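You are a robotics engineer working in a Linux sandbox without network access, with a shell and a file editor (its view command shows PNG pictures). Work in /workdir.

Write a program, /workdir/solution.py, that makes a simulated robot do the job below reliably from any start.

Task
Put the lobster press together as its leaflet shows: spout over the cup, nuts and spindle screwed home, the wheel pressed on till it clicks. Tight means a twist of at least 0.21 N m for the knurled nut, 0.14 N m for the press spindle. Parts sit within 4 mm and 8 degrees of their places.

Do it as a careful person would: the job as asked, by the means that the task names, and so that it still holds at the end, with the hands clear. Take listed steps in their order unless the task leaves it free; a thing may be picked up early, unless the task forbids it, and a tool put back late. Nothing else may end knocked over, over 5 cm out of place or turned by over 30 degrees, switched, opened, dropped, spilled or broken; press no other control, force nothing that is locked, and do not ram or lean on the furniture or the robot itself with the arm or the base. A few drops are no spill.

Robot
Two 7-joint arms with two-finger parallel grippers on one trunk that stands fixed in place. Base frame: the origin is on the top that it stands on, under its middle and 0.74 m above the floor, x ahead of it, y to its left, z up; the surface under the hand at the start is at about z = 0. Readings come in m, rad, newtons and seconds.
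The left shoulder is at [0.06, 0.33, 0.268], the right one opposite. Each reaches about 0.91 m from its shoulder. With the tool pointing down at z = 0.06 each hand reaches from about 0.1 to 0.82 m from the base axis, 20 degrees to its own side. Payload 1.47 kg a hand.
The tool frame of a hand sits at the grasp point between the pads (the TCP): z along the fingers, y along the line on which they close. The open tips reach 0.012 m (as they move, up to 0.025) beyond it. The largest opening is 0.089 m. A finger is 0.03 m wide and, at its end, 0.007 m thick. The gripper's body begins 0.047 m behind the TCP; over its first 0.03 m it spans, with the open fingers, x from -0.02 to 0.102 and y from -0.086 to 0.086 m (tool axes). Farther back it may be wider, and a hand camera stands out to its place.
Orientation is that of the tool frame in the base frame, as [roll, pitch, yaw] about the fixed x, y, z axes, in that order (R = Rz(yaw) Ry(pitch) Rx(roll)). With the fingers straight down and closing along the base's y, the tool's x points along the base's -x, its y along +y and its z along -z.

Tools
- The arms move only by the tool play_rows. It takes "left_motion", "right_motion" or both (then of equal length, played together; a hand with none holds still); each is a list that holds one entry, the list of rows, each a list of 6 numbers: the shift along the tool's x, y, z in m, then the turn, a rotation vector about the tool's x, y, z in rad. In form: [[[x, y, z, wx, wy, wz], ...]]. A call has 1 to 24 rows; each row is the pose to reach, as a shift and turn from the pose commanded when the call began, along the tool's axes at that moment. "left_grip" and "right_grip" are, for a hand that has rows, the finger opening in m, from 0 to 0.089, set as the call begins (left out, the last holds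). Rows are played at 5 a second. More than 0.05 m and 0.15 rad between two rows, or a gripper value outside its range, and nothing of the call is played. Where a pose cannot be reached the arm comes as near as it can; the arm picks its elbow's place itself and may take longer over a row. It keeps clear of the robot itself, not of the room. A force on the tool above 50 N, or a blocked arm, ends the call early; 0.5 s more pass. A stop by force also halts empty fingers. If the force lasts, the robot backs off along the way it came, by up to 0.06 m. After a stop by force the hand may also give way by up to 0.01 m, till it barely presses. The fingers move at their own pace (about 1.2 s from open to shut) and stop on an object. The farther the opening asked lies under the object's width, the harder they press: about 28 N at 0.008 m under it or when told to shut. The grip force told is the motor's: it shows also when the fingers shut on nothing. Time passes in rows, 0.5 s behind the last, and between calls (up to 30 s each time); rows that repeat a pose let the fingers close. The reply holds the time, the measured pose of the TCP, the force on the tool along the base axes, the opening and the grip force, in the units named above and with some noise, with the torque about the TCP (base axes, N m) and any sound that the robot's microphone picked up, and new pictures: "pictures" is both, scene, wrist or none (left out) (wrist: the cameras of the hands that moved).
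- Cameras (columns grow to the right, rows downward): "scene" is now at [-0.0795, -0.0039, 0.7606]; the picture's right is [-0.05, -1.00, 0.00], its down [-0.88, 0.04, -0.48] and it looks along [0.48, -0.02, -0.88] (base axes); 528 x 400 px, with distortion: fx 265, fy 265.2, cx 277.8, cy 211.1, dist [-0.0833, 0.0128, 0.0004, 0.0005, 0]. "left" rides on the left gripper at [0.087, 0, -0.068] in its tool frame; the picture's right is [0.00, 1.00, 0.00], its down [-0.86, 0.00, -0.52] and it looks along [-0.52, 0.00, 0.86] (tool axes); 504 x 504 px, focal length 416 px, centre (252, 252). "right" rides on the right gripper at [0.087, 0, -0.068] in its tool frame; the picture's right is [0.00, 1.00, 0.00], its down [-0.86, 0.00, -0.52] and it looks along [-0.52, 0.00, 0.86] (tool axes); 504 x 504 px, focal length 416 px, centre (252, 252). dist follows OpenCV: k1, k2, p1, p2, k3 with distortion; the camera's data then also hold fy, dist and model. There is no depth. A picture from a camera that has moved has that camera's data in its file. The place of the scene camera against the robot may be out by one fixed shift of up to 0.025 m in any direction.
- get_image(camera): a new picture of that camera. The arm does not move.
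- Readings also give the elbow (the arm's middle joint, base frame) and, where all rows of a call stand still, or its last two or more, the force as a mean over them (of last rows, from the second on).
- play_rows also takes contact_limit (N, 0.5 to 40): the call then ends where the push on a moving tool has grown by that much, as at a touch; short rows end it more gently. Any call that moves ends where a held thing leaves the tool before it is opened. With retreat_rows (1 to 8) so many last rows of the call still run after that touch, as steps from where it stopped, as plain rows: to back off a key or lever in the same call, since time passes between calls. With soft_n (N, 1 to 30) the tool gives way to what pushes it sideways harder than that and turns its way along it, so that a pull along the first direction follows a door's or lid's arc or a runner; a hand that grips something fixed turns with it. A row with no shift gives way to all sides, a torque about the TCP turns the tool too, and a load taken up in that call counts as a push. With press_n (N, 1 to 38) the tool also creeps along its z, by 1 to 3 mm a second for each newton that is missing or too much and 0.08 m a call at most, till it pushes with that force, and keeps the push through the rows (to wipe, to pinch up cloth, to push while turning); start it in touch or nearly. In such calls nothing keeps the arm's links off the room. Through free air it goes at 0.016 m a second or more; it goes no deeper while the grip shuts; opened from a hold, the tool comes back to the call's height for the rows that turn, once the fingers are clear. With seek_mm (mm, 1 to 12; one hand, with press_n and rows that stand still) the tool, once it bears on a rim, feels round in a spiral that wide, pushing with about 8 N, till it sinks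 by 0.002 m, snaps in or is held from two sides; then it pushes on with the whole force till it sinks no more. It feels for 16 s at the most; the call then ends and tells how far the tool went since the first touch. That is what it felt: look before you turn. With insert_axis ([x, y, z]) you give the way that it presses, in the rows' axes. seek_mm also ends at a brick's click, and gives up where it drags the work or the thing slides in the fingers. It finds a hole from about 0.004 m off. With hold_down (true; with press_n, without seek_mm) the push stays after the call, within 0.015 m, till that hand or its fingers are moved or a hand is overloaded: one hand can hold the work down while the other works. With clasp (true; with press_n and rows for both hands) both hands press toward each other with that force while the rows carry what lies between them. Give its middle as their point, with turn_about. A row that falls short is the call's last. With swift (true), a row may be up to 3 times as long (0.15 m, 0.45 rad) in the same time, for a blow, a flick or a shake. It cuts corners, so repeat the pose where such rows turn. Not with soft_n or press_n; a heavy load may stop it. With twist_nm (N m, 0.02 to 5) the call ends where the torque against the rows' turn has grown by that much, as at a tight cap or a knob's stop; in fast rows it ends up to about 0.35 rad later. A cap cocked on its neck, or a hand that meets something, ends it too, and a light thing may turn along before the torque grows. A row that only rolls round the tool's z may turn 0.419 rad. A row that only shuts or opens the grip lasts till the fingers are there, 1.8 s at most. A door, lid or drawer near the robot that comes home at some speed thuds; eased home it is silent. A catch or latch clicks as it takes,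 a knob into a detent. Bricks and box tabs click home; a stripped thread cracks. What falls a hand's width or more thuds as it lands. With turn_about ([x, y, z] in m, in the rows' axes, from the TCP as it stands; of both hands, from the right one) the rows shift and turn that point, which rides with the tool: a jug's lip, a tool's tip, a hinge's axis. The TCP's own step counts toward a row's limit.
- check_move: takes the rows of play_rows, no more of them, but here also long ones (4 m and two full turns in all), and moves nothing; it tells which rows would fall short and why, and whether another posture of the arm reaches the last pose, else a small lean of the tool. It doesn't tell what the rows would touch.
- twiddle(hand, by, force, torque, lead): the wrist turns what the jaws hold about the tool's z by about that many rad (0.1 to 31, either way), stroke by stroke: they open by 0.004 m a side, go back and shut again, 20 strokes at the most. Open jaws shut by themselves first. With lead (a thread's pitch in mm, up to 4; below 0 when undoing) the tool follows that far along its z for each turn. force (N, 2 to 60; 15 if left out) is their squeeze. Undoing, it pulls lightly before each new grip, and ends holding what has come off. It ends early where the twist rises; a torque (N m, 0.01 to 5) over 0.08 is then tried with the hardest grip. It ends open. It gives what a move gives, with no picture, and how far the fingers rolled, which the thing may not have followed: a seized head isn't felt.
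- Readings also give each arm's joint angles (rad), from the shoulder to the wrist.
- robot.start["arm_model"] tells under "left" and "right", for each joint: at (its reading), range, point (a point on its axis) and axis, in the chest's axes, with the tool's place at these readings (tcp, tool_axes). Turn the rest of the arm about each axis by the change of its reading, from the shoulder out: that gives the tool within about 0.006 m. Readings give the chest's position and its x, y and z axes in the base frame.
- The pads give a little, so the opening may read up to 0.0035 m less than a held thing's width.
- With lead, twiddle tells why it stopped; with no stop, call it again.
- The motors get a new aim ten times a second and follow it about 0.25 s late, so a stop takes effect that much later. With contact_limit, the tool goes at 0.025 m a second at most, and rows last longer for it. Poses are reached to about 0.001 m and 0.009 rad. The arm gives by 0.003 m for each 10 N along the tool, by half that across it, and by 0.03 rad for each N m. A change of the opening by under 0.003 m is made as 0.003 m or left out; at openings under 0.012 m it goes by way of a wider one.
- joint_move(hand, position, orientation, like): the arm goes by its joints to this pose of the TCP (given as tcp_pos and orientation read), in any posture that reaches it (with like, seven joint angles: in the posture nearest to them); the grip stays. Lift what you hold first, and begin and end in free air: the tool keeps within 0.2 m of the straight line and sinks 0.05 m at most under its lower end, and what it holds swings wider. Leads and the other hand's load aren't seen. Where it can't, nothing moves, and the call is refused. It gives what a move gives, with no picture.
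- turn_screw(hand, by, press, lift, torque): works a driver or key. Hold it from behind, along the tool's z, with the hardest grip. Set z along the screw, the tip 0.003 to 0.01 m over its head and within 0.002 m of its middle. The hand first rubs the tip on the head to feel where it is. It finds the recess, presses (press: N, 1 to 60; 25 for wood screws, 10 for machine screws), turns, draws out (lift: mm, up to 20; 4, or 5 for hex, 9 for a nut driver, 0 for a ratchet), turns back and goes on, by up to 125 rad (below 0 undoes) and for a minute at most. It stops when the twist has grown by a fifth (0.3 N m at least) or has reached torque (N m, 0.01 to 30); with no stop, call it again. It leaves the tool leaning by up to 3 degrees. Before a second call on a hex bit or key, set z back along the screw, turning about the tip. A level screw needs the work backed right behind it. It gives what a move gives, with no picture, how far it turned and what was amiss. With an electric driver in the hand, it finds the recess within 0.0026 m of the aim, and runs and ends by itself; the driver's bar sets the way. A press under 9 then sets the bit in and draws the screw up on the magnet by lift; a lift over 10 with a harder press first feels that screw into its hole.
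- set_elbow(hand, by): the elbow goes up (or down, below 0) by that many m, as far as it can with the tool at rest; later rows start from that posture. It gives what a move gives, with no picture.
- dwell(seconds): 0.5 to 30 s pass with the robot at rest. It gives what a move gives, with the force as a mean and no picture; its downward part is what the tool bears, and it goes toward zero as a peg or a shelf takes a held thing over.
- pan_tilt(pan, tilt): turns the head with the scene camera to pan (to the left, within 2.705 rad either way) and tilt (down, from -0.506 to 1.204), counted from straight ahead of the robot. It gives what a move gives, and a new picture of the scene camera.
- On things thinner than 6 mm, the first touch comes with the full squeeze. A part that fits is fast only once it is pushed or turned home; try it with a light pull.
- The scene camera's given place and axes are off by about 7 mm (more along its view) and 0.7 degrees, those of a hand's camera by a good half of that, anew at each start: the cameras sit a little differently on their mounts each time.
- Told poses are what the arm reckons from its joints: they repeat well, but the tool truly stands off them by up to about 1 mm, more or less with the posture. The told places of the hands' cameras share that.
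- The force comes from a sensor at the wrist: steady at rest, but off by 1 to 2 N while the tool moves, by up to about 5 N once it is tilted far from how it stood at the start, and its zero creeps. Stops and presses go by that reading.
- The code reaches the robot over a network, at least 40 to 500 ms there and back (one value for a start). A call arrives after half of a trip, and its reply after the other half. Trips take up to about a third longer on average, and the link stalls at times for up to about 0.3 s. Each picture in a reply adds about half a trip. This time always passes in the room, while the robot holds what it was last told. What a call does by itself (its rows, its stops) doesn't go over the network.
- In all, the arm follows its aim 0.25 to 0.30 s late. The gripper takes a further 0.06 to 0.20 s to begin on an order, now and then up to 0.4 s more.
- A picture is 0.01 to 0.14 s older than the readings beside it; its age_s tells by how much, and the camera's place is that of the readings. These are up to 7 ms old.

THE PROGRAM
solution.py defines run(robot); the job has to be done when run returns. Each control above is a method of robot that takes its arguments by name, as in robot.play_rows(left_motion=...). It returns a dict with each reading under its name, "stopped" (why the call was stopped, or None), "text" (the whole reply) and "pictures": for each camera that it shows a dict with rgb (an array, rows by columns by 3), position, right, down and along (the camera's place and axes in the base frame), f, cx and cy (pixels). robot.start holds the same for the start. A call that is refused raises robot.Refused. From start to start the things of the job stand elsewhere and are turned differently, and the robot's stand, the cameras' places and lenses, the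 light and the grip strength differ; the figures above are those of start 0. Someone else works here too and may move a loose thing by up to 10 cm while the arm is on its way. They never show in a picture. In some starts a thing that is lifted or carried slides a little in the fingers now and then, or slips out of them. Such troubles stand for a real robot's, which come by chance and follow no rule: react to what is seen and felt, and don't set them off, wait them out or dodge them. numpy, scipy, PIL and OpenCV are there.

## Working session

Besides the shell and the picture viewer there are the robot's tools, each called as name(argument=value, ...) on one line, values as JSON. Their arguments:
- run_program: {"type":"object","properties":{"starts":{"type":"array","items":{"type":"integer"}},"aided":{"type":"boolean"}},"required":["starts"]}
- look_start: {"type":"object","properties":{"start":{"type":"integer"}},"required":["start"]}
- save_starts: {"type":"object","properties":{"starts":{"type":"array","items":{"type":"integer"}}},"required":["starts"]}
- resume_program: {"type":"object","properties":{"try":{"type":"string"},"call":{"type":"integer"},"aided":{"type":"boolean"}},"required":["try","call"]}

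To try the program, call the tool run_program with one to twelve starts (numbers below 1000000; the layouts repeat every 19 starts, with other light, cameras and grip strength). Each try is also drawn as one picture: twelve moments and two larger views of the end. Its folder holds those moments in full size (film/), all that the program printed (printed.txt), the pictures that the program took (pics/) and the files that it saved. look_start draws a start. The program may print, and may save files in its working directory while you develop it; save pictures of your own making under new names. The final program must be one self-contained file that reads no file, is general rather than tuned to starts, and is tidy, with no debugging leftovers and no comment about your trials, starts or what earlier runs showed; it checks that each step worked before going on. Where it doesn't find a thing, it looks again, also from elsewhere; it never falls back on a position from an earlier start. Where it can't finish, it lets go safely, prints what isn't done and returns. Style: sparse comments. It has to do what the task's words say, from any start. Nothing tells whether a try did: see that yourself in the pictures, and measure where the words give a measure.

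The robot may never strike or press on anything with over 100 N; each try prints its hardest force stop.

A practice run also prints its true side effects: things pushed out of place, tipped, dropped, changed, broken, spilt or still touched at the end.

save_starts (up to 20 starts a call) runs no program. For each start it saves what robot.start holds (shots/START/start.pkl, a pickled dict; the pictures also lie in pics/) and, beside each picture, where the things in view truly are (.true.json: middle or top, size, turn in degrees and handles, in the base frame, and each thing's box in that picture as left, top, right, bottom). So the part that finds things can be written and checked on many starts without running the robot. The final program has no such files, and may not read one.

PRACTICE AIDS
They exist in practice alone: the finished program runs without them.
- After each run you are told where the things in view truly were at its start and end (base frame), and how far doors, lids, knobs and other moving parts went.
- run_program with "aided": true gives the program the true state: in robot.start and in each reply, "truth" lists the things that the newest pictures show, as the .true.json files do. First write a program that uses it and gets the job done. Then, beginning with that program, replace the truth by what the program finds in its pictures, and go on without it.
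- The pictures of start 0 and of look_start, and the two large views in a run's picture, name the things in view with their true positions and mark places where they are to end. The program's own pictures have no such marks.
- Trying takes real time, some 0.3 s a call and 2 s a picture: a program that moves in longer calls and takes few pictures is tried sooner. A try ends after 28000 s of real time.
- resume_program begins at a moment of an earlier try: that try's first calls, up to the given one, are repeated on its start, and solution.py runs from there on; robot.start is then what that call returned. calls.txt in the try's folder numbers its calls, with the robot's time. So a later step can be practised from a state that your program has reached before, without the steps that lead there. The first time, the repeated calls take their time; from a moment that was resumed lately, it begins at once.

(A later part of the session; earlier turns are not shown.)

```bash
cd /workdir && cat src/f_hand.py && cat src/e_world.py
```

```text
# ---------------------------------------------------------------- moving a hand

WIDE = 0.089
CRUISE = 0.125


class Setback(Exception):
    """A step didn't work out and may be tried afresh."""


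class Refusal(Setback):
    """The robot wouldn't carry out a call."""


class Moved(Setback):
    """A part lies otherwise than was planned for."""


class Lost(Setback):
    """A part is no longer where it was."""

    def __init__(self, shape, near, reason):
        super().__init__(reason)
        self.shape, self.near = shape, near


def glide(a, b, step=0.036):
    """Rows from pose a to pose b, easing in and out."""
    shift, turn = a.gap_to(b)
    count = math.ceil(max(shift / step, turn / 0.135) + 1e-6)
    pace = np.r_[0.35, 0.7, np.ones(count - 2), 0.65, 0.3] if count > 1 else np.array([0.65, 0.35])
    return [a.toward(b, s) for s in np.cumsum(pace) / pace.sum()]


def backed(tool, distance):
    """The tool drawn back: along its fingers for the first bit, then upward."""
    first = min(distance, 0.03)
    return tool.shifted(-first * tool.axis + (distance - first) * UP)


class Router:
    """Finds a way for one arm in joint space. Close to a tight start or goal it makes do with less room."""
    LEVERS = vec(0.55, 0.6, 0.45, 0.5, 0.25, 0.28, 0.12)
    RANDOM = np.random.default_rng(0)

    def __init__(self, hand, spare):
        self.hand, self.arm, self.world, self.spare = hand, hand.arm, hand.world, spare
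        self.outline, self.other, self.poise = hand.outline(), hand.other.body(), 0.1

    def margins(self, postures):
        """What each posture has to spare: at the links, round the hand, under it, beside the open pot and in tilt."""
        p, R = self.arm.tools(postures)
        balls = self.outline.on(p, R)
        aside = norm((p - self.world.base.pose.p)[:, :2]) - (0.07 if self.hand.held and self.world.placed else 0.0)
        return np.c_[self.hand.elbow_room(postures, self.other) - 0.012 - self.spare, self.world.clearance(balls) - 0.022,
                     balls.lowest() - CRUISE - 5 * self.spare, aside, -self.poise * (R[:, 2, 2] + 0.65)]

    def stem(self, q, cost):
        """(cost, rise, posture) for a few postures straight above q."""
        pose = self.arm.tool(q)
        path = self.arm.follow(q, [pose.raised(0.02 * i) for i in range(1, 14)])
        margins = self.margins(path)
        clear = (margins[:, :2] >= np.minimum(margins[0, :2] - 0.002, (-0.008 - self.spare, -0.019))).all(1)
        count = np.argmin(np.r_[clear, False])
        costs = cost + 0.02 * np.arange(count) + 0.2 * (np.arange(count) > 0) - 25 * np.minimum(margins[:count], 0).sum(1)
        picks = {min(costs.argmin() + more, count - 1) for more in (0, 3, 7, 11)}
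        return [(costs[i], 0.02 * i, path[i]) for i in sorted(picks)]

    def advance(self, a, b):
        """The farthest posture on the line from a to b that the arm gets to."""
        count = 3 + int(norm((b - a) * self.LEVERS) / 0.018)
        line = a + (0.5 - 0.5 * np.cos(np.linspace(0, math.pi, count)))[:, None] * (b - a)
        for first in range(1, count, 16):
            some = line[first:first + 16]
            away = self.arm.tools(some)[0][:, None] - self.places
            turned, level = norm((some[:, None] - self.ends) * self.LEVERS), norm(away[..., :2])
            rising = np.stack([0.04 * turned, 0.08 * turned, 0.25 * level, 0.5 * level, 0.04 * turned], -1)
            good = (self.margins(some) >= np.minimum((self.allowed + rising).min(1), 0)).all(1)
            if not good.all():
                return line[first + good.argmin() - 1]
        return b

    def grow(self, tree, target):
        branch = tree[np.argmin(norm((np.array([b[-1] for b in tree]) - target) * self.LEVERS))]
        reached = self.advance(branch[-1], target)
        if reached is target or norm((reached - branch[-1]) * self.LEVERS) > 0.015:
            tree.append([*branch, reached])
            return tree[-1]
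        return None

    def explore(self, starts, goals):
        """Grows trees of ways from both ends until they meet."""
        trees, random = ([[q] for q in starts], [[q] for q in goals]), self.RANDOM
        for i in range(400):
            tree, opposite = trees[i % 2], trees[1 - i % 2]
            a, b = (t[random.integers(len(t))][-1] for t in (tree, opposite))
            target = a + random.uniform() ** 2 * (b - a) + random.normal(0, random.uniform(0.03, 0.25), 7) / self.LEVERS
            branch = self.grow(tree, np.clip(target, self.arm.limits[:, 0] + 0.08, self.arm.limits[:, 1] - 0.08))
            meeting = branch and self.grow(opposite, branch[-1])
            if meeting and meeting[-1] is branch[-1]:
                return self.shorten((branch + meeting[-2::-1])[::-1 if i % 2 else 1])
        return None

    def shorten(self, way):
        for _ in range(3):
            dense = [q for a, b in zip(way, way[1:]) for q in (a, (2 * a + b) / 3, (a + 2 * b) / 3)] + way[-1:]
            way, i = dense[:1], 0
            while i < len(dense) - 1:
                i = next((k for k in range(len(dense) - 1, i + 1, -1) if self.advance(dense[i], dense[k]) is dense[k]), i + 1)
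                way.append(dense[i])
            way.reverse()
        return way[::-1]

    def find(self, arrivals, rising):
        """How far to rise first, and the postures that then lead to a place above one of the arrivals."""
        starts = self.stem(self.hand.q, 0.0) if rising else [(0.0, 0.0, self.hand.q)]
        goals = [end for cost, q in arrivals for end in self.stem(q, 0.4 * cost)]
        pairs = sorted(itertools.product(starts, goals), key=lambda p: p[0][0] + p[1][0] + norm((p[0][2] - p[1][2]) * self.LEVERS))
        self.ends = np.array([end[2] for end in starts + goals])
        for self.poise in (0.1, 0.0):
            self.places, self.allowed = self.arm.tools(self.ends)[0], self.margins(self.ends) - 0.002
            for (_, rise, a), (_, _, b) in pairs[:24]:
                if self.advance(a, b) is b:
                    return rise, [b]
            way = self.explore([end[2] for end in starts], [end[2] for end in goals])
            if way is not None:
                return next(rise for _, rise, q in starts if q is way[0]), way[1:]
        raise Setback("there is no clear way for the arm")


class Hand:
    def __init__(self, name, link, world):
        self.name, self.link, self.world = name, link, world
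        self.arm = Arm(link.state["arm_model"][name], np.array(link.state["chest position"]))
        self.mount = self.pose.inv() @ told_pose(link.state["pictures"][name])
        self.held = self.other = self.site = self.lens = None
        self.parked, self.pinch = False, 0.0

    def reading(self, key):
        return np.array(self.link.state[f"{self.name}_{key}"], float)

    @property
    def pose(self):
        return Pose(self.reading("tcp_pos"), Rotation.from_euler("xyz", self.reading("orientation")).as_matrix())

    @property
    def q(self):
        return self.reading("joint angles")

    @property
    def gap(self):
        return float(self.reading("finger_gap"))

    def body(self, q=None):
        q = self.q if q is None else q
        links = Balls(self.arm.balls(q[None]), self.arm.radii)
        return links + gripper_balls(WIDE, fingers=False).at(self.arm.tool(q))

    def trunk(self):
        return Balls(self.arm.balls(self.q[None])[:, TRUNK_BALLS], self.arm.radii[TRUNK_BALLS])

    def outline(self, gap=None, fingers=True):
        balls = gripper_balls(self.gap if gap is None else gap, fingers)
        if self.held is None:
            return balls
        dots = self.held.dots[::1 if fingers else 5]
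        return balls + Balls(dots, np.zeros(len(dots)))

    def act(self, control, **arguments):
        """Moves the hand; gives the reason if the robot stopped early."""
        self.parked = False
        stopped = self.link.call(control, **arguments).get("stopped")
        if self.held is not None and (self.gap < self.pinch - 0.004 or "left the tool" in (stopped or "")):
            held, self.held = self.held, None
            raise Lost(held.shape, self.pose(held.middle), "slipped out of the fingers")
        return stopped

    def play(self, poses, grip=None, **options):
        if grip is not None:
            options[f"{self.name}_grip"] = float(min(grip, WIDE))
        for i in range(0, len(poses), 24):
            back = self.pose.inv()
            rows = [[float(x) for x in (*d.p, *rotvec(d.R))] for d in (back @ pose for pose in poses[i:i + 24])]
            stopped = self.act("play_rows", **{f"{self.name}_motion": [rows]}, **options)
            if stopped:
                return stopped
        return None

    def move(self, goal, step=0.03, **options):
        stopped = self.play(glide(self.pose, goal, step), **options)
        return stopped or ("the arm fell short" if self.pose.gap_to(goal)[0] > 0.008 else None)

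    def settle(self, goal):
        """Moves to the goal and takes out what is left of the error."""
        for _ in range(3):
            self.move(goal)
            shift, turn = self.pose.gap_to(goal)
            if shift < 0.0006 and turn < 0.006:
                break

    def sink(self, height, step, limit):
        """Goes straight down to a height, or until something pushes back."""
        start = self.pose
        count = max(2, math.ceil((start.p[2] - height) / step))
        return self.play([start.raised((height - start.p[2]) * (i + 1) / count) for i in range(count)], contact_limit=limit)

    def seek(self, force, width):
        return self.play([self.pose] * 4, press_n=force, seek_mm=width, insert_axis=(-UP @ self.pose.R).tolist())

    def lift(self):
        """Takes a load straight up till it is free, or back along the fingers where something overhangs."""
        def room(pose):
            path = self.arm.follow(self.q, [pose])
            return min(self.world.clearance(self.outline().at(pose))[0], self.elbow_room(path)[-1], 0.004 * len(path) - 0.004)

        for pose in sorted((self.pose.raised(0.04), backed(self.pose, 0.04)), key=lambda p: -room(p)):
            if not self.move(pose, step=0.012):
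                break
        for _ in range(4):
            if self.world.base.distance(self.pose(self.held.dots)).min() < 0.004:
                self.move(self.pose.raised(0.04), step=0.012)

    def relax(self):
        """Gives way to the sideways force on the tool."""
        self.link.call("dwell", seconds=0.5)
        push = self.reading("contact_force") * [1, 1, 0]
        self.move(self.pose.shifted(np.clip(0.00015 * push, -0.002, 0.002) + 0.001 * UP))

    def grip(self, gap):
        self.play([self.pose], grip=gap)

    def look(self):
        picture = self.link.call("get_image", camera=self.name)["pictures"][self.name]
        view = View(picture, self.pose @ self.mount)
        view.mount_on(self.pose, self.mount, self.gap)
        view.robot = self.other.body() + self.trunk()
        return view

    def elbow_room(self, postures, other=None):
        """The least clearance in each posture: of the links from the room, and of links and hand from the robot."""
        centres, radii, world = self.arm.balls(postures), self.arm.radii, self.world
        links = Balls(centres[:, TRUNK_BALLS.stop:], radii[TRUNK_BALLS.stop:])
        hand = self.outline(0.06, fingers=False).on(*self.arm.tools(postures))
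        limb, end = links + hand, Balls(centres[:, WRIST_BALLS], radii[WRIST_BALLS]) + hand
        own = norm(end.centres[:, :, None] - centres[:, None, :13]) - radii[:13] - end.radii[:, None]
        return np.min([world.clearance(links), links.lowest() - 0.02, own.min((1, 2)) - 0.018,
                       (world.walls(centres[:, 4:9] + UP) - radii[4:9]).min(1) + 0.005 - 0.5 * world.doubt,
                       ((other or self.other.body()).distance(limb.centres) - limb.radii).min(1) - 0.025], 0)

    def postures_for(self, pose, other=None):
        """(cost, posture) for the postures that reach the pose, the roomy and relaxed ones first."""
        postures = self.arm.postures(pose)
        if not len(postures):
            return []
        room, slack = self.elbow_room(postures, other), self.arm.slack(postures)
        cost = 0.3 * np.abs(postures[:, 2]) + 40 * (0.04 - room) + 3 * np.maximum(0.45 - slack, 0)
        return [(cost[i], postures[i]) for i in np.argsort(cost) if room[i] > 0 and slack[i] > 0.05]

    def arrivals(self, way, other=None, limit=math.inf, spare=0.0):
        """(cost, posture) for a few postures at the way's first pose from which the hand can go on to its last."""
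        back, swings = [pose for a, b in zip(way[::-1], way[-2::-1]) for pose in glide(a, b, 0.05)], []
        for cost, q in self.postures_for(way[-1], other):
            if cost < limit and all(abs(q[2] - swing) > 0.3 for swing in swings):
                path = self.arm.follow(q, back)
                if len(path) > len(back) and min(self.elbow_room(path, other).min(), self.arm.slack(path).min() / 15) > spare:
                    swings.append(q[2])
                    yield cost, path[-1]

    def strain(self, way, other, limit):
        return next(self.arrivals(way, other, limit, 0.006), (math.inf,))[0]

    def swing_to(self, q):
        """A move by the joints, in pieces that the robot accepts and that stay near the straight line."""
        line, pose = np.linspace(self.q, q, 9), self.arm.tool(q)
        p = self.arm.tools(line)[0]
        if norm(p - np.linspace(p[0], p[-1], 9)).max() > 0.14 or min(p[0, 2], p[-1, 2]) - p[:, 2].min() > 0.03:
            return self.swing_to(line[4]) or self.swing_to(q)
        try:
            stopped = self.act("joint_move", hand=self.name, position=pose.p.tolist(), like=q.tolist(),
                               orientation=Rotation.from_matrix(pose.R).as_euler("xyz").tolist())
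        except Refusal:
            if np.abs(q - line[0]).max() > 0.25:
                return self.swing_to(line[4]) or self.swing_to(q)
            stopped = self.move(pose)
        if stopped:
            back = line[0] - self.q
            self.move(self.arm.tool(self.q + back * min(1, 0.05 / (norm(back * Router.LEVERS) + 1e-6))), step=0.012)
            return stopped
        astray = norm(np.diff(self.arm.balls(np.array([q, self.q])), axis=0)).max() > 0.05
        return "the arm took another posture" if astray else None

    def go(self, arrivals):
        """Takes the arm to one of the arrivals or a little above it; after any trouble by a wider way."""
        trouble, rising = "it is out of reach", True
        for spare in (0.0, 0.01, 0.02) if arrivals else ():
            rise, way = Router(self, spare).find(arrivals, rising)
            trouble = rise and self.move(self.pose.raised(rise), step=0.036)
            rising = not trouble
            for q in way:
                if not trouble and np.abs(q - self.q).max() > 0.01:
                    trouble = self.swing_to(q)
            if not trouble:
                return
        raise Setback(trouble)

    def travel(self, goal, onward=(), grip=None):
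        self.go(list(itertools.islice(self.arrivals([goal, *onward]), 3)))
        if grip is not None and abs(grip - self.gap) > 0.0008:
            if abs(grip - self.gap) < 0.0035:
                self.grip(grip - 0.01)
            self.grip(grip)
        trouble = self.move(goal)
        if trouble:
            raise Setback(trouble)

    def parking(self):
        """(cost, posture) for postures out of the other arm's way."""
        y, side, foot = self.world.base.pose.p[1], self.arm.side, self.arm.foot
        for (out, reach), yaw in itertools.product(((0.42, 0.42), (0.42, 0.34), (0.33, 0.38), (0.27, 0.32)), (1.6, -1.6)):
            aside = max(y + SIDE_WALL + 0.19, side * max(side * y + out, out))
            ahead = math.sqrt(max(reach ** 2 - (aside - foot[1]) ** 2, 0.2 ** 2))
            pose = Pose((foot[0] + ahead, aside, 0.41), tool_down(side * yaw))
            if self.world.clearance(self.outline().at(pose))[0] > 0.02:
                yield from self.postures_for(pose, self.other.trunk())[:1]

    def parked_body(self):
        return self.body() if self.parked else self.body(next(self.parking(), (0, None))[1])

    def park(self):
        if not self.parked:
            self.go(list(itertools.islice(self.parking(), 2)))
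            self.parked = True


class Link:
    """The robot's controls, with the newest of every reading."""

    def __init__(self, robot):
        self.robot, self.state, self.sounds = robot, dict(robot.start), []

    def call(self, control, **arguments):
        try:
            reply = getattr(self.robot, control)(**arguments)
        except self.robot.Refused as refusal:
            raise Refusal(f"{control} was refused ({refusal})") from refusal
        self.state.update(reply)
        self.sounds.append(str(reply.get("heard", "")))
        return reply


# ---------------------------------------------------------------- what is where

CAMERA = vec(0.087, 0, -0.068)
MAST = Thing(Shape("mast", [Lathe([(0, 0), (57, 0), (57, 100), (0, 100)]), Block((-100, -26, 75), (86, 26, 125)),
                            Tube([(0, 0, 110), (-100, 0, 560), (-100, 0, 760)], 40)], [], math.tau, 8), Pose())
# The room as seen from the press, which is fixed to the bench: side wall, back wall, end of the bench.
SIDE_WALL, BACK_WALL, BENCH_END = -0.595, 0.36, 0.62
BENCH_FRONT = -0.08


class Balls:
    def __init__(self, centres, radii):
        self.centres, self.radii = centres, radii

    def __add__(self, other):
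        return Balls(np.concatenate([self.centres, other.centres], -2), np.r_[self.radii, other.radii])

    def at(self, *poses):
        return Balls(np.array([pose(self.centres) for pose in poses]), self.radii)

    def on(self, p, R):
        return Balls(self.centres @ R.transpose(0, 2, 1) + p[:, None], self.radii)

    def distance(self, points):
        apart = cdist(points.reshape(-1, 3), self.centres.reshape(-1, 3)) - self.radii
        return apart.min(1).reshape(points.shape[:-1])

    def lowest(self):
        return (self.centres[..., 2] - self.radii).min(-1)

    def hides(self, points, eye):
        way, offsets = points - eye, self.centres.reshape(-1, 3) - eye
        s = np.clip(way @ offsets.T / (norm(way) ** 2)[:, None], 0, 1)
        return (norm(s[..., None] * way[:, None] - offsets) < self.radii).any(1)


def gripper_balls(gap, fingers=True):
    half, tip = gap / 2 / MM, tip_depth(gap) / MM
    out, back = (np.interp(gap, [0, 0.032, 0.089], v) for v in ([54, 68, 88], [-40, -47, -68]))
    side = [(0, out - 10, back - 3, 14), (0, (out + 30) / 2, (back - 93) / 2, 14), (5, 11, -69, 23), (5, 32, -69, 23),
            (3, 22, -100, 35), (0, 17, -130, 40), (-44, 9, -96, 19), (-44, 9, -112, 19), (0, 12, -172, 44)]
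    side += [(x, half + 12, tip - 48, 12) for x in (-5, 5)] + [(0, (half + out) / 2, (tip + back - 51) / 2, 13)]
    if fingers:
        side += [(x, half + 3.25, tip - z, 3.3) for x in (-12.7, -6.3, 0, 6.3, 12.7) for z in (3.3, 9, 16, 24, 33)]
        side += [(x, half + 7.5, tip - z, 6) for x in (-3, 3) for z in (17, 28, 39)]
    side = np.array(side)
    balls = np.vstack([side, side * [1, -1, 1, 1], [(94, 0, -83, 24), (68, 0, -101, 11), (52, 0, -112, 11)]]) * MM
    return Balls(balls[:, :3], balls[:, 3])


class World:
    def __init__(self):
        self.base = self.board = self.leaflet = None
        self.loose, self.placed = [], []
        self.doubt = 0.03

    def things(self, but=None):
        known = [MAST, self.base, self.board, self.leaflet, *self.placed, *self.loose]
        return [t for t in known if t is not None and t is not but]

    def missing(self, shape):
        return KIT[shape] - sum(t.shape is shape for t in self.loose + self.placed)

    def walls(self, points):
        x, y, z = np.moveaxis(self.base.pose.local(points), -1, 0)
        beyond = np.maximum(np.maximum(BENCH_END - y, z - 0.3), 0.14 - points[..., 0])
        return np.minimum(np.minimum(y - SIDE_WALL, BACK_WALL - x), beyond)

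    def floor(self, points):
        """The height of the top under each point; NaN off the bench."""
        height = np.zeros(len(points))
        for thing in (self.board, self.base):
            if thing is not None:
                plate = thing.shape.solids[0]
                height[plate.distance(thing.pose.local(points * [1, 1, 0] + 0.005 * UP)) < 0] = plate.high[2]
        y = self.base.pose.local(points)[:, 1]
        return np.where((self.walls(points) > 0.01) & (y < BENCH_END) & (points[:, 0] > BENCH_FRONT), height, np.nan)

    def clearance(self, balls, but=None):
        """How far each set of balls stays from everything except the table top, up to 4 cm."""
        points, radii = balls.centres, np.broadcast_to(balls.radii, balls.centres.shape[:-1])
        room = np.minimum(self.walls(points) - 0.012 - self.doubt - radii, 0.04)
        for thing in self.things(but):
            near = norm(points - thing.middle) < thing.shape.size + radii + 0.04
            if near.any():
                spare = 0.006 if thing.shape is LEAFLET else 0.0
                room[near] = np.minimum(room[near], thing.distance(points[near]) - radii[near] - spare)
        return room.min(-1)
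```

```bash
cd /workdir && cat dev/sim2.py && cat dev/drop.py && cat dev/hooks.py && cat dev/build.sh && cat tmp/lg.sh
```

```text
# runs the real Job flow on a kinematic stand-in, with drops and moves: sim2.py layout[.seed[.shape.tip]] ...
import sys; _args=sys.argv[1:]; sys.argv=sys.argv[:1]
exec(open('/workdir/dev/sim.py').read().replace("job.link.call=lambda *a,**k: 1/0","job.link.call=lambda *a,**k: {'pictures':r.pics}"))
note=lambda *a,**k:None
def free_pose(job,shape,tip,near,r0,r1,rng,yaw=None):
    w=job.world; sp=Spotter(w)
    for k in range(400):
        p=near*[1,1,0]+rng.uniform(r0,r1+k*0.0005)*heading(rng.uniform(0,7))
        c=Thing(shape,shape.resting(tip,rng.uniform(0,7)).shifted(p)); f=w.floor(c.dots)
        if np.ptp(f)==0 and f[0]<0.015 and min(h.trunk().distance(c.dots).min() for h in job.hands)>0.01:
            c.pose=c.pose.raised(f[0])
            if min(t.distance(c.dots+0.001*UP).min() for t in w.things() if t.shape is not BOARD)>0.002 and w.board.distance(c.dots+0.002*UP).min()>0: return c
def flow(n,seed=0,dshape=None,dtip=None):
    job,stats=setup(n); w=job.world; out=[]; rng=np.random.default_rng([n,seed]); st=job.link.state; hidden=[]; E=job.eyes
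    global print
    say=_print
    def print(*a): out.append('!'+str(a[0])[4:60])
    def ex(self,*a):
        r=_ex(self,*a)
        if r is None: out.append('<rrt fail>')
        return r
    Router.explore=ex
    call0=job.link.call
    def call(control,**k):
        call0(control,**k)
        if k.get('press_n',0)>15: job.link.sounds.append('click')
        for h in job.hands:
            if k.get(h.name+'_grip')==0.0: st[h.name+'_finger_gap']=width[0]
        return {'stopped':'torque'} if control=='twiddle' else {}
    job.link.call=call; width=[0.0]
    moves=set(rng.choice(13,2)) if seed else set(); drops=set(rng.choice(13,2)) if seed and not dshape else set(); count=[0]; dd=[dshape]
    ap=job.approach
    def approach(plan):
        width[0]=plan.grasp.width; lean=angle(plan.tool.axis,-UP)
        out.append(f"{plan.part.shape.name[:4]} {plan.hand.name[0]}{plan.cost:.1f}"+(f" l{lean:.1f}" if lean>0.01 else '')); ap(plan)
    job.approach=approach
    def confirm(part,view):
        if count[0] in moves:
            moves.discard(count[0]); w.loose.remove(part); c=free_pose(job,part.shape,round(math.degrees(part.tilt)) if part.tilt>1 else 0,part.middle,0.06,0.1,rng); w.loose.append(part); hidden.append(c); return False
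        return True
    E.confirm=confirm; E.check_hold=lambda h:None; E.inspect=lambda h,s,p:Thing(s,h.site@p,0.8); Hand.look=lambda s:None
    def search(*a,**k): w.loose+=hidden; hidden.clear()
    E.search=search
    for h in job.hands:
        def lift(h=h):
            Hand.lift(h); count[0]+=1; s=h.held.shape
            if count[0]-1 in drops or dd[0]==s.name:
                dd[0]=None; tip=rng.choice([0,*s.tips]) if dtip is None else int(dtip); p=h.pose(h.held.middle); h.held=None
                c=free_pose(job,s,tip,p,0,0.1,rng); hidden.append(c); raise Lost(s,p,f'DROP{tip} {(w.base.pose.local(c.middle)*1000).round()[:2]}')
        h.lift=lift
    def slide_on(hand,lead,end):
        if hand.move(end): out.append('SHORT'); return False
        return True
    last=[None]; strokes=job.planner.strokes; shove=job.shove
    def strokes2(part):
        for s in strokes(part): last[0]=s; yield s
    job.planner.strokes=strokes2
    def shove2(part):
        n=stats['rows']; shove(part); ok=stats['rows']>n; out.append('SHOVE' if ok else 'NOSHOVE')
        if ok: part.pose=last[0][3]
    job.shove=shove2
    choose=job.choose
    def choose2(step):
        before=list(w.loose)
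        try: return choose(step)
        except Lost: hidden.extend(t for t in before if t not in w.loose); raise
    job.choose=choose2
    job.slide_on=slide_on; t00=time.process_time(); res='ok'
    try:
        job.hands[1].park(); job.make_room()
        for step in STEPS:
            t0=time.process_time(); k=len(out); job.carry_out(step); dt=time.process_time()-t0; width[0]=0.0
            if len(out)==k+1 and dt<8 and float(out[-1].split()[1][1:])<4.5: out.pop()
            else: out.append(f'{dt:.0f}s;')
        job.review(); job.withdraw()
    except Setback as e: res=f'FAIL {e}'
    o=[x for i,x in enumerate(out) if i<2 or x not in out[max(0,i-2):i]]
    say(n,seed,res,'|',' '.join(o)[-900:],f'| cpu {time.process_time()-t00:.0f}',flush=True); print=say
    return job
for a in _args:
    a=a.split('.'); job=flow(int(a[0]),*map(int,a[1:2]),*a[2:])


def run(robot):
    job = Job(robot); job.survey(); w = job.world; rng = np.random.default_rng(int(abs(w.base.pose.p[1]) * 1e6)); dead = set()
    def truth(shape):
        return [(t['centre'], t.get('tilt')) for t in job.link.state.get('truth') or [] if _TN.get(t['name']) == shape.name]
    for shape in (POT, BRIDGE, BASKET, POT, CUP, BRIDGE, POT, CUP, BRIDGE):
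        for attempt in range(4):
            if shape in dead: break
            with job.recovering(shape.name):
                job.tidy_up()
                part = next((t for t in w.loose if t.shape is shape), None)
                if part is None:
                    log('DEAD not found', shape.name); dead.add(shape); break
                step = next(s for s in STEPS if s.shape is shape)
                snap(job)
                plan = job.planner.plan(part, w.base.pose @ step.rest, step.lead) if part.tilt < 0.3 else None
                if plan is None:
                    plan = job.planner.staging(part) or job.planner.unblocking(part)
                    if plan is None:
                        log('DEAD no plan', shape.name, part.tilt, part.middle); dead.add(shape); break
                    log('== stage', plan.part.shape.name, plan.hand.name, part.tilt, '->', Thing(shape, plan.goal).tilt, '#', _c[0])
                    job.shift(plan); plan.hand.look(); log('STAGED', shape.name, truth(shape)); continue
                log('== take', shape.name, plan.hand.name, '#', _c[0]); job.take(plan); hand = plan.hand
                dz = rng.uniform(0.0, 0.15)
                hand.move(hand.pose.raised(dz), step=0.036)
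                way = unit((w.base.pose.p - hand.pose.p) * [1, 1, 0]) * rng.uniform(0, 0.04) * (dz > 0.08)
                near = hand.pose(hand.held.middle); hand.held = None
                hand.play(glide(hand.pose, hand.pose.shifted(way + 0.03 * UP)), grip=hand.gap + 0.005)
                hand.move(hand.pose.raised(0.03)); job.link.call('dwell', seconds=1.5)
                job.link.call('get_image', camera='scene'); t0 = truth(shape)
                job.eyes.search(near, 0.12, upset=[shape], limit=8)
                found = next((t for t in w.loose if t.shape is shape), None)
                log('DROPPED', shape.name, 'from', round(dz + 0.04, 2), 'true', truth(shape) or t0, 'found', found and (_r(found.middle), round(math.degrees(found.tilt)), _r(found.score)))
                break
    job.withdraw()


# ---- dev hooks
import pickle, time
_T0=time.process_time()
def _r(x): return np.round(x,4 if np.abs(x).max(initial=0)<1 else 1).tolist() if isinstance(x,np.ndarray) else (round(float(x),3) if isinstance(x,(float,np.floating)) else x)
_LOG=open('log.txt','a',buffering=1)
def log(*a): _print(*[_r(x) for x in a],file=_LOG)
_print=print
def print(*a): _print(*a,'#',_c[0]); log('!!',*a,'#',_c[0])
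_look=Hand.look; _n=[0]
def _look2(self,*a,**k):
    v=_look(self,*a,**k); st=self.link.state; _n[0]+=1; v.n=_n[0]
    pickle.dump(dict(st['pictures'][self.name],truth=st.get('truth'),hand=self.name,mount=(self.mount.p,self.mount.R),call=_c[0],
        held=self.held and (self.held.shape.name,self.held.pose.p,self.held.pose.R),
        state={k:v for k,v in st.items() if k not in('pictures','truth')}),open(f'v{_n[0]:03d}.pkl','wb'))
    return v
Hand.look=_look2
_call=Link.call; _c=[0]
def _call2(self,control,**k):
    _c[0]+=1
    try: r=_call(self,control,**k)
    except Setback as e:
        log('  REFUSED',_c[0],control,str(e)[:150]); raise
    st=r.get('stopped')
    if (st and 'changed by as much' not in st and control!='twiddle') or r.get('heard'): log('  call',_c[0],control,'t',self.state['clock'],str(st)[:200],r.get('heard'))
    for l in extra(r.get('text','')):
        if 'out of reach' in l: log('  call',_c[0],l[:200])
    return r
Link.call=_call2
def note(hand,tag,end=None):
    s=hand.link.state; t=s.get('text','')
    log('   ',tag,'#',_c[0],'t',s['clock'],None if end is None else ((hand.pose.p-end.p)*1000).round(1),None if end is None else (rotvec(hand.pose.R@end.R.T)*1000).round(),'F',hand.reading('contact_force'),'gap',hand.gap*1000,[l[:16] if 'changed by as much' in l else l[:200] for l in extra(t)])
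def extra(t): return [l for l in t.split('\n') if not l.startswith(('left_','right_','clock','chest','head pan','left joints','right joints'))]
def snap(job,**more):
    w=job.world; P=lambda p:(p.p,p.R); T=lambda t:t and (t.shape.name,P(t.pose))
    pickle.dump(dict(arm=job.link.state['arm_model'],base=T(w.base),board=T(w.board),leaflet=T(w.leaflet),loose=[T(t) for t in w.loose],placed=[T(t) for t in w.placed],
      hands=[(P(h.mount),h.site and P(h.site),T(h.held),h.parked) for h in job.hands],more=more,
      seated={STEPS.index(s):w.placed.index(t) for s,t in job.seated.items()},done=[STEPS.index(s) for s in job.done]),open(f's{_c[0]:03d}.pkl','wb'))
def restore(robot,blob):
    import base64; d=pickle.loads(base64.b64decode(blob)); S={s.name:s for s in [*KIT,BASE,BOARD,LEAFLET]}; T=lambda t:t and Thing(S[t[0]],Pose(*t[1]))
    robot.start['arm_model']=d['arm']; robot.start['pictures']={h:robot.get_image(camera=h)['pictures'][h] for h in HANDS}
    job=Job(robot); w=job.world; w.base,w.board,w.leaflet=T(d['base']),T(d['board']),T(d['leaflet']); w.loose=[T(t) for t in d['loose']]; w.placed=[T(t) for t in d['placed']]
    for h,(m,s,held,p) in zip(job.hands,d['hands']):
        h.mount,h.site,h.held,h.parked=Pose(*m),s and Pose(*s),T(held),p
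        h.lens=View(robot.start['pictures'][h.name],h.pose@h.mount); h.lens.mount_on(h.pose,h.mount,WIDE); h.pinch=h.gap
    job.seated={STEPS[i]:w.placed[k] for i,k in d.get('seated',{}).items()}; job.done=[STEPS[i] for i in d.get('done',[])]
    return job,d['more']
_search=Eyes.search
def _search2(self,*a,**k):
    n0,t0=_n[0],time.process_time(); before=list(self.world.loose); _search(self,*a,**k)
    log('  search views',n0+1,_n[0],'cpu',time.process_time()-t0,'t',self.link.state['clock'],[(t.shape.name,_r(t.middle*1000),_r(t.tilt),_r(t.score)) for t in self.world.loose if t not in before],'missing',[s.name for s in KIT if self.world.missing(s)])
Eyes.search=_search2
_TN={'juice pot':'pot','strainer basket':'basket','press ram':'ram','sauce cup':'cup','column foot':'foot','fluted column':'column','press bridge':'bridge','knurled nut':'nut','press spindle':'spindle','hand wheel':'wheel'}
_check=Eyes.check_hold
def _check2(self,hand):
    before=hand.pose@hand.held.pose; _check(self,hand); T=[t for t in self.link.state.get('truth') or [] if _TN.get(t['name'])==hand.held.shape.name]
    if T:
        sh=hand.held.shape; now=hand.pose@hand.held.pose; mid=(sh.skin.min(0)+sh.skin.max(0))/2; t=min(T,key=lambda t:norm(vec(*t['centre'])-now(mid)))
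        log('   TRUE-before',(vec(*t['centre'])-before(mid))@hand.pose.R*1000,'TRUE-est',(vec(*t['centre'])-now(mid))@hand.pose.R*1000,'tilt true',t.get('tilt'),'est',round(math.degrees(angle(now.axis,UP)),1))
Eyes.check_hold=_check2
_swing=Hand.swing_to
def _swing2(self,q):
    r=_swing(self,q)
    if r or np.abs(self.q-q).max()>0.05: log('  swing',_c[0],r,(self.q-q))
    return r
Hand.swing_to=_swing2
_travel=Hand.travel
def _travel2(self,*a,**k):
    t0=time.process_time(); _travel(self,*a,**k); room=self.elbow_room(self.q[None])[0]
    if room<0.008 or time.process_time()-t0>4: log('  travel',_c[0],'room',room*1000,'cpu',time.process_time()-t0)
Hand.travel=_travel2
_look3=Hand.look
def _look4(self):
    before=self.pose; v=_look3(self); s,t=before.gap_to(self.pose)
    if s>0.0003 or t>0.002: log('  unsteady',v.n,s*1000,t*1000)
    return v
Hand.look=_look4
#!/bin/bash
# usage: build.sh [extra files]
cd /workdir; cat src/*.py "$@" > solution.py; python -c "import ast;ast.parse(open('solution.py').read())"; wc -l solution.py
#!/bin/bash
# lg.sh run from to : log lines and calls
grep -v -E "inhand|TRUE|  swing [0-9]+ None" runs/$1/log.txt | cut -c1-${4:-210} | sed -n "$2,$3p"
```

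```bash
cd /workdir && cat src/f_spot.py && cat src/b_tparts.py
```

```text
# ---------------------------------------------------------------- telling parts in pictures

LYING_STILL = vec(0.004, 0.004, 0.0007, 0.002, 0.002, 0.05)
PROPPED = vec(0.004, 0.004, 0.004, 0.15, 0.15, 0.08)
SMALL_BRASS = (FOOT, NUT, SPINDLE)
# Flipped about this height (mm), a part looks much the same.
WAISTS = {NUT: 9.5, SPINDLE: 35.3, CUP: 15.4, POT: 32.8, BASKET: 41, WHEEL: 8.8}


def coloured_right(view, thing):
    seen = view.shows(thing.dots) & ~thing.hides(thing.dots, view.pose.p)
    stuffs = thing.shape.stuffs
    stuff = next(s for s in ("brass", "copper", "wood", "steel") if s in stuffs)
    u, v = view.project(thing.dots[seen & (stuffs == stuff)]).round().astype(int).T
    if len(u) < 3:
        return False
    yellow, red = view.yellow[v, u], view.red[v, u]
    brass, copper = np.mean(yellow - red > 0.2), np.mean((red > 0.33) & (red > 0.7 * yellow))
    return {"brass": brass > 0.25, "copper": copper > 0.3, "wood": np.mean(yellow > 0.15) > 0.5,
            "steel": brass < 0.4 and copper < 0.5}[stuff]


def parallax(views, point):
    ways = [point - view.pose.p for view in views]
    return max((angle(a, b) for a in ways for b in ways), default=0.0)


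def convincing(thing):
    return thing.score > (0.52 if thing.shape in (COLUMN, WHEEL, SPINDLE, POT) else 0.58)


def askew(thing):
    """Whether it stands at an angle at which only something else can keep it."""
    return min(abs(math.radians(tip) - thing.tilt) for tip in (0, *thing.shape.tips)) > 0.25


def with_spout(views, pose, covers=()):
    """The pot, turned about its axis to where the views show the spout; in doubt, turned little."""
    body, step = Thing(POT_BODY, pose), 0.07 * min(norm(view.pose.p - pose.p) for view in views)
    turns = np.arange(-math.pi, math.pi, step)
    turned = [pose @ Pose(R=yaw_rot(a)) for a in turns]
    traces = ([Trace(view, SPOUT, p, 2, [body, *covers]) for view in views] for p in turned)
    support = [sum(t.weight @ (t.support(p) - 0.3) for t in some) for some, p in zip(traces, turned)]
    return Thing(POT, turned[np.argmax(support + 3 * np.exp(-np.abs(turns) / 0.4))])


def flipped(thing):
    return Thing(thing.shape, thing.pose @ Pose(2 * MM * WAISTS[thing.shape] * UP, np.diag([1.0, -1, -1])), thing.score)


def mouth_votes(views, thing, covers):
    """For the basket, whose inside is the deeper red: above zero if its mouth shows at the expected end, else below."""
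    votes, disc = 0.0, np.vstack([hoop(r, 0)[::6] for r in (12, 20, 28, 33)]) * MM
    ends = ((1, flipped(thing).pose), (-1, thing.pose)) if thing.shape is BASKET else ()
    for view, (sign, end) in itertools.product(views, ends):
        points = end(disc)
        seen = view.shows(points) & (angle(-end.axis, view.pose.p - end.p) < 1.15)
        for cover in covers:
            seen[seen] = ~cover.hides(points[seen], view.pose.p)
        if seen.mean() > 0.4:
            votes += sign * (np.median(sample(view.red, view.project(points[seen])[None])) - 0.65)
    return votes


class Spotter:
    """Finds the missing parts in the pictures that it is given. One seen from a single side is only a suspect."""

    def __init__(self, world):
        self.world, self.views, self.suspects = world, [], []

    def unexplained(self, view, without_arms):
        """The pixels that no known thing accounts for."""
        lens = copy.copy(view)
        lens.free = view.free.copy()
        for centre, radius in zip(view.robot.centres[0], view.robot.radii) if without_arms else ():
            lens.blank(centre + hoop(radius, 0) @ swing(UP, unit(centre - view.pose.p)).T, 2)
        for thing in self.world.things():
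            if thing.shape in (BASE, BOARD):
                points = thing.pose(thing.shape.edges(thing.pose.local(view.pose.p))[0])
                for u, v in view.project(points[view.shows(points)]).round().astype(int).tolist():
                    cv2.circle(lens.free, (u, v), 3, 0, -1)
            else:
                for skin in thing.shape.skins:
                    lens.blank(thing.pose(skin), 2)
        return lens.free

    def witnesses(self, thing):
        """The views that show the thing best."""
        rated = []
        for view in self.views:
            seen, distance = view.shows(thing.dots), norm(thing.middle - view.pose.p)
            if seen.mean() > 0.3 and distance < 0.7:
                for cover in [view.robot, *self.world.things()]:
                    seen[seen] = ~cover.hides(thing.dots[seen], view.pose.p)
                if seen.mean() > (0.3 if thing.shape is BOARD else 0.5):
                    rated.append((seen.mean() / distance, view))
        views = []
        for _, view in sorted(rated, key=lambda r: -r[0]):
            if all(parallax([view, other], thing.middle) > 0.08 for other in views):
                views.append(view)
        return views[:4]

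    def overlap(self, thing, but=None):
        """How deep the thing reaches into the bench or into anything known; below zero if it floats."""
        near = [t for t in self.world.things(but) if norm(t.middle - thing.middle) < t.shape.size + thing.shape.size]
        twins = [0.01 for t in near if t.shape in KIT and norm(t.middle - thing.middle) < 0.02]
        return max([-thing.dots[:, 2].min(), *(-t.distance(thing.dots).min() for t in near), *twins])

    def laid_flat(self, thing):
        """The resting pose that is nearest to the thing's."""
        shape, pose = thing.shape, thing.pose
        tip = min((0, *shape.tips), key=lambda t: abs(math.radians(t) - thing.tilt))
        aside = unit(pose.axis * [1, 1, 0] + 1e-9)
        R = swing(pose.axis, math.cos(math.radians(tip)) * UP + math.sin(math.radians(tip)) * aside) @ pose.R
        pose = Pose(thing.middle - R @ shape.middle, R)
        floor = 0.0 if shape is BOARD else np.nan_to_num(self.world.floor(thing.middle[None]))[0]
        return pose.raised(floor - pose(shape.skin)[:, 2].min())

    def refine(self, views, thing, width, but=None):
        """The best pose near the given one: lying flat or, if that tells clearly more, propped on something."""
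        covers, shape = self.world.things(but), thing.shape
        flat = fit(views, shape, self.laid_flat(thing), LYING_STILL, width, covers)
        level = np.ptp(np.nan_to_num(self.world.floor(flat.dots))) < 0.001
        alone = shape is COLUMN and flat.tilt < 0.1 or all(t.distance(flat.dots + 0.006 * UP).min() > 0.002 for t in covers)
        if shape is BOARD or level and alone and flat.score > 0.64:
            return flat
        starts = [flat.pose, thing.pose]
        if shape.size < 0.04:
            starts += [flat.pose.turned(rot(0.45 * heading(a)), flat.middle).raised(0.004) for a in np.arange(6) * 1.05]
        propped = [fit(views, shape, pose, PROPPED, width, covers) for pose in starts]
        propped = max(propped, key=lambda t: t.evidence - 5000 * max(0, abs(self.overlap(t, but) + 0.001) - 0.003))
        plausible = -0.0045 < self.overlap(propped, but) < 0.0025 and propped.score > flat.score + 0.05 and propped.evidence > flat.evidence
        return propped if plausible or self.overlap(flat, but) > 0.002 else flat

    def hunches(self, view, shape, tips, centre, reach, free, count):
        """Poses that one view speaks for."""
        model = POT_BODY if shape is POT else shape
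        slack = 3 if shape in (BRIDGE, BOARD) or len(tips) > 1 and shape not in SMALL_BRASS else 2
        pixel = norm(centre - view.pose.p) / view.f
        brass = cv2.blur(((view.yellow - view.red > 0.2) * free).astype(np.float32), (int(0.03 / pixel),) * 2)

        def floor(points):
            height = self.world.floor(points) * (shape is not BOARD)
            if shape in SMALL_BRASS:
                share = sample(brass, view.project(points + UP * (np.nan_to_num(height)[:, None] + 0.02))[None])[0]
                height[share < 0.1] = np.nan
            return height

        for hunch in sweep(view, model, model.rests(tips, 3 * slack * pixel), centre, reach, free, slack, count, floor):
            if hunch.score > 0.17 and coloured_right(view, hunch) and self.overlap(hunch) < 0.009:
                loose = PROPPED if shape in (WHEEL, BRIDGE) or askew(hunch) else LYING_STILL
                found = fit([view], model, hunch.pose, loose, 4, [view.robot, *self.world.things()])
                edge_on = shape in (POT, CUP, RAM) and abs(unit(view.pose.p - found.middle) @ found.pose.axis) < 0.12
                if found.score > 0.45 and found.seen > 0.4 and not edge_on:
                    yield Thing(shape, found.pose, found.score)

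    def identify(self, view, hunch, free):
        """The best of all the readings of what lies there, judged in every view that shows it."""
        def merit(thing):
            return thing.evidence + 0.25 * abs(thing.evidence) * (thing.tilt < 0.7 and thing.shape not in SMALL_BRASS)

        views, covers = self.witnesses(hunch) or [view], self.world.things()
        rivals, place = [hunch], view.at_height(view.project(hunch.middle), 0.02)
        if hunch.shape is POT:
            rivals = [with_spout(views, fit(views, POT_BODY, hunch.pose, PROPPED if askew(hunch) else LYING_STILL, 7, covers).pose)]
        for shape in SMALL_BRASS if hunch.shape in SMALL_BRASS else ():
            for tip in (0, *shape.tips):
                rivals += self.hunches(view, shape, [tip], place, 0.025, free, 1)
        found = sorted((fit(views, r.shape, self.laid_flat(r), LYING_STILL, 7, covers) for r in rivals), key=merit)
        best = max((self.refine(views, t, 6) for t in found[-3:] + rivals[:askew(hunch)]), key=merit)
        votes = mouth_votes(views, best, covers)
        if votes < 0 or not votes and best.shape in WAISTS and (best.tilt > 0.7 or best.score < 0.64):
            twin = self.refine(views, with_spout(views, flipped(best).pose) if best.shape is POT else flipped(best), 6)
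            best = twin if votes else max(best, twin, key=merit)
        best.backers = [v for v, score in zip(views, best.scores) if score > 0.5]
        return best

    def wanted(self, shape):
        return self.world.board is None if shape is BOARD else self.world.missing(shape) > 0

    def study(self, view, upset):
        """Looks for everything that is missing; `upset` tells for some shapes how far they may be tipped."""
        centre = view.at_height(view.centre - [0, 30], 0)
        for shape in filter(self.wanted, (BOARD, *KIT)):
            free, tried = self.unexplained(view, shape in upset and shape not in SMALL_BRASS), []
            tips = (0, *shape.tips) if shape in SMALL_BRASS else (0, *upset.get(shape, ()))
            earlier = [s for s in self.suspects if s.shape is shape and view in self.witnesses(s)]
            self.suspects = [s for s in self.suspects if s not in earlier]
            for hunch in itertools.chain(earlier, self.hunches(view, shape, tips, centre, 0.3, free, 8 if shape in upset else 4)):
                if not self.wanted(shape) or self.overlap(hunch) > 0.009 or any(norm(hunch.middle - p) < 0.025 for p in tried):
                    continue
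                found = self.identify(view, hunch, free)
                if not convincing(found) or self.overlap(found) > 0.005 or not self.wanted(found.shape):
                    continue
                tried.append(found.middle)
                self.suspects = [s for s in self.suspects if s.shape is not found.shape or norm(s.middle - found.middle) > 0.03]
                if parallax(found.backers, found.middle) < 0.22:
                    self.suspects.append(found)
                elif shape is BOARD:
                    self.world.board = found
                else:
                    self.world.loose.append(found)
        self.suspects = [s for s in self.suspects if self.wanted(s.shape) and self.overlap(s) < 0.005]
        view.vote_maps.clear()


# ---------------------------------------------------------------- the press (sizes in mm)

def rings(*pairs, x=0.0, y=0.0):
    return [hoop(r, z, x, y) for r, z in pairs]


def vessel(name, foot, rim, height, stuff, step):
    inner, floor = rim - 2.45, (foot - 2.35, 3.8)
    outline = [(0, 0), (foot - 2, 0), (foot, 2), (rim, height), (inner, height), floor, (0, floor[1])]
    return Shape(name, [Lathe(outline, stuff=stuff)], rings(*outline[1 if stuff == "copper" else 2:6]), 0.0, step, (89, 180))


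def make_base():
    solids, lines = [Block((-117.5, -107.5, 0), (61.5, 107.5, 19.9), "dark", rounding=3.6)], []
    for inner, outer, x in ((47.15, 51, 0), (21.4, 25.2, -82)):
        solids.append(Lathe([(inner, 20), (outer, 20), (outer, 25.35), (inner, 25.35)], (x, 0, 0), "brass"))
        lines += rings((inner, 25.35), (outer, 25.35), x=x)
    for side in (-1, 1):
        solids.append(Lathe([(0, 20), (4.75, 20), (4.75, 166.8), (3.8, 167.8), (0, 167.8)], (0, 80 * side, 0)))
        lines += rings((4, 167.8), y=80 * side) + rings((5.6, 20.3), x=-98, y=88 * side)
    return Shape("base", solids, lines, math.tau, 3)


def make_board():
    plate = Block((-109.5, -114.5, 0), (109.5, 114.5, 8), "wood")
    holder = Lathe([(6.5, 8), (12.5, 8), (12.5, 37), (6.5, 37)], (22, 80, 0), "wood")
    pegs = [Lathe([(0, 8), (4.5, 8), (4.5, 24), (0, 24)], (80, y, 0), "wood") for y in (20, 80)]
    return Shape("board", [plate, holder, *pegs], plate.lines() + rings((6.5, 37), (12.5, 37), x=22, y=80), math.tau, 4)


def make_leaflet():
    sheet = Block((0, -210, 0), (1, 210, 297), "paper", Pose(R=rot([0, 0.468, 0])))
    flap = Block((0, -210, 0), (193, 210, 1), "paper")
    return Shape("leaflet", [sheet, flap], [sheet.lines()[i] for i in (1, 2, 6, 9)], math.tau, 8)


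def make_bridge():
    bar = Block((-97.6, -14.7, 0), (97.6, 14.7, 17.7))
    holes = (-80, 5.85), (0, 6.75), (80, 5.85)
    bores = [Lathe([(0, -2), (r, -2), (r, 20), (0, 20)], (x, 0, 0), hole=True) for x, r in holes]
    lines = bar.lines() + [line for x, r in holes for line in rings((r, 17.7), (r, 0), x=x)]
    return Shape("bridge", [bar, *bores], lines, math.pi, 2.5, (90,), lambda points: np.abs(points[:, 1]) < 0.014)


def make_wheel():
    hub = Lathe([(0, 0), (11.9, 0), (11.9, 22), (6, 27), (0, 27)], stuff="brass")
    spokes = [Tube([heading(a) * r + UP * 8.8 for r in (12, 39.5)], 2.5, "brass") for a in np.arange(6) * math.pi / 3]
    rim = Torus(43.9, 8.8, 4.7, "dark")
    return Shape("wheel", [rim, hub, *spokes], rings((11.9, 22), (11.9, 0)), math.pi / 3, 2.5, (160,))


BASE, BOARD, LEAFLET, BRIDGE, WHEEL = make_base(), make_board(), make_leaflet(), make_bridge(), make_wheel()
CUP = vessel("cup", 20.05, 21.3, 30.8, "steel", 2)
POT_BODY = vessel("pot", 45.85, 45.85, 65.7, "steel", 3)
SPOUT = Shape("spout", [Tube([(47, 0, 42.3), (63, 0, 47), (74.1, 0, 43)], 4.3)],
              [Pose((74.1, 0, 43), rot([0, 1.92, 0]))(hoop(4.3, 0))], math.tau)
POT = Shape("pot", POT_BODY.solids + SPOUT.solids, [line / MM for line in POT_BODY.lines + SPOUT.lines],
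            math.tau, 3, POT_BODY.tips)
BASKET = vessel("basket", 41, 41, 81.8, "copper", 3)
RAM = Shape("ram", [Lathe([(0, 0), (35.3, 0), (36.3, 1), (36.3, 6), (8.9, 10), (8.9, 79), (14, 79), (14, 95.7),
                           (12.5, 97.2), (0, 97.2)])],
            rings((36.3, 0.7), (36.3, 6), (14, 79), (12.5, 97.2)), step=2.5, tips=(104, 180))
FOOT = Shape("foot", [Lathe([(6.5, 0), (15, 0), (15.8, 1), (15.8, 17), (15, 18), (6.6, 18), (5.6, 17), (5.6, 1)],
                            stuff="brass")],
             rings((15, 18), (6.6, 18), (15.8, 17), (15.8, 1), (15, 0), (6.6, 0)), step=1.5, tips=(90,))
COLUMN = Shape("column", [Lathe([(6.6, 0), (11.5, 0), (11.5, 6), (10.5, 7), (10.5, 93), (11.5, 94), (11.5, 99.8),
                                 (6.6, 99.8), (5.5, 98.6), (5.5, 1.2)])],
               rings((11.5, 0), (11.5, 99.8), (6.6, 0), (6.6, 99.8), (5.5, 98.6), (5.5, 1.2)), tips=(90,))
NUT = Shape("nut", [Lathe([(5.2, 0), (11.2, 0), (14.4, 2.9), (14.4, 16), (9.5, 20), (5, 24), (0, 25), (0, 14), (5.2, 14)],
                          stuff="brass")], rings((14.4, 2.9), (14.4, 16), (5.2, 0)), step=1.5, tips=(90, 140),
            telltale=lambda points: (norm(points[:, :2]) < 0.006) & (points[:, 2] < 0.001))
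SPINDLE = Shape("spindle", [Lathe([(0, 0), (4.2, 0), (5.9, 3), (5.9, 28.2), (0, 28.2)]),
                            Lathe([(0, 28.2), (13.7, 28.2), (13.7, 42.4), (0, 42.4)], stuff="brass"),
                            Lathe([(0, 42.4), (4.85, 42.4), (4.85, 56.7), (3.7, 57.7), (0, 57.7)])],
                rings((4.2, 0), (13.7, 28.2), (13.7, 42.4), (3.7, 57.7)), step=1.5, tips=(74, 90, 122, 180))
KIT = {BASKET: 1, WHEEL: 1, POT: 1, BRIDGE: 1, RAM: 1, COLUMN: 2, SPINDLE: 1, FOOT: 2, NUT: 2, CUP: 1}
```

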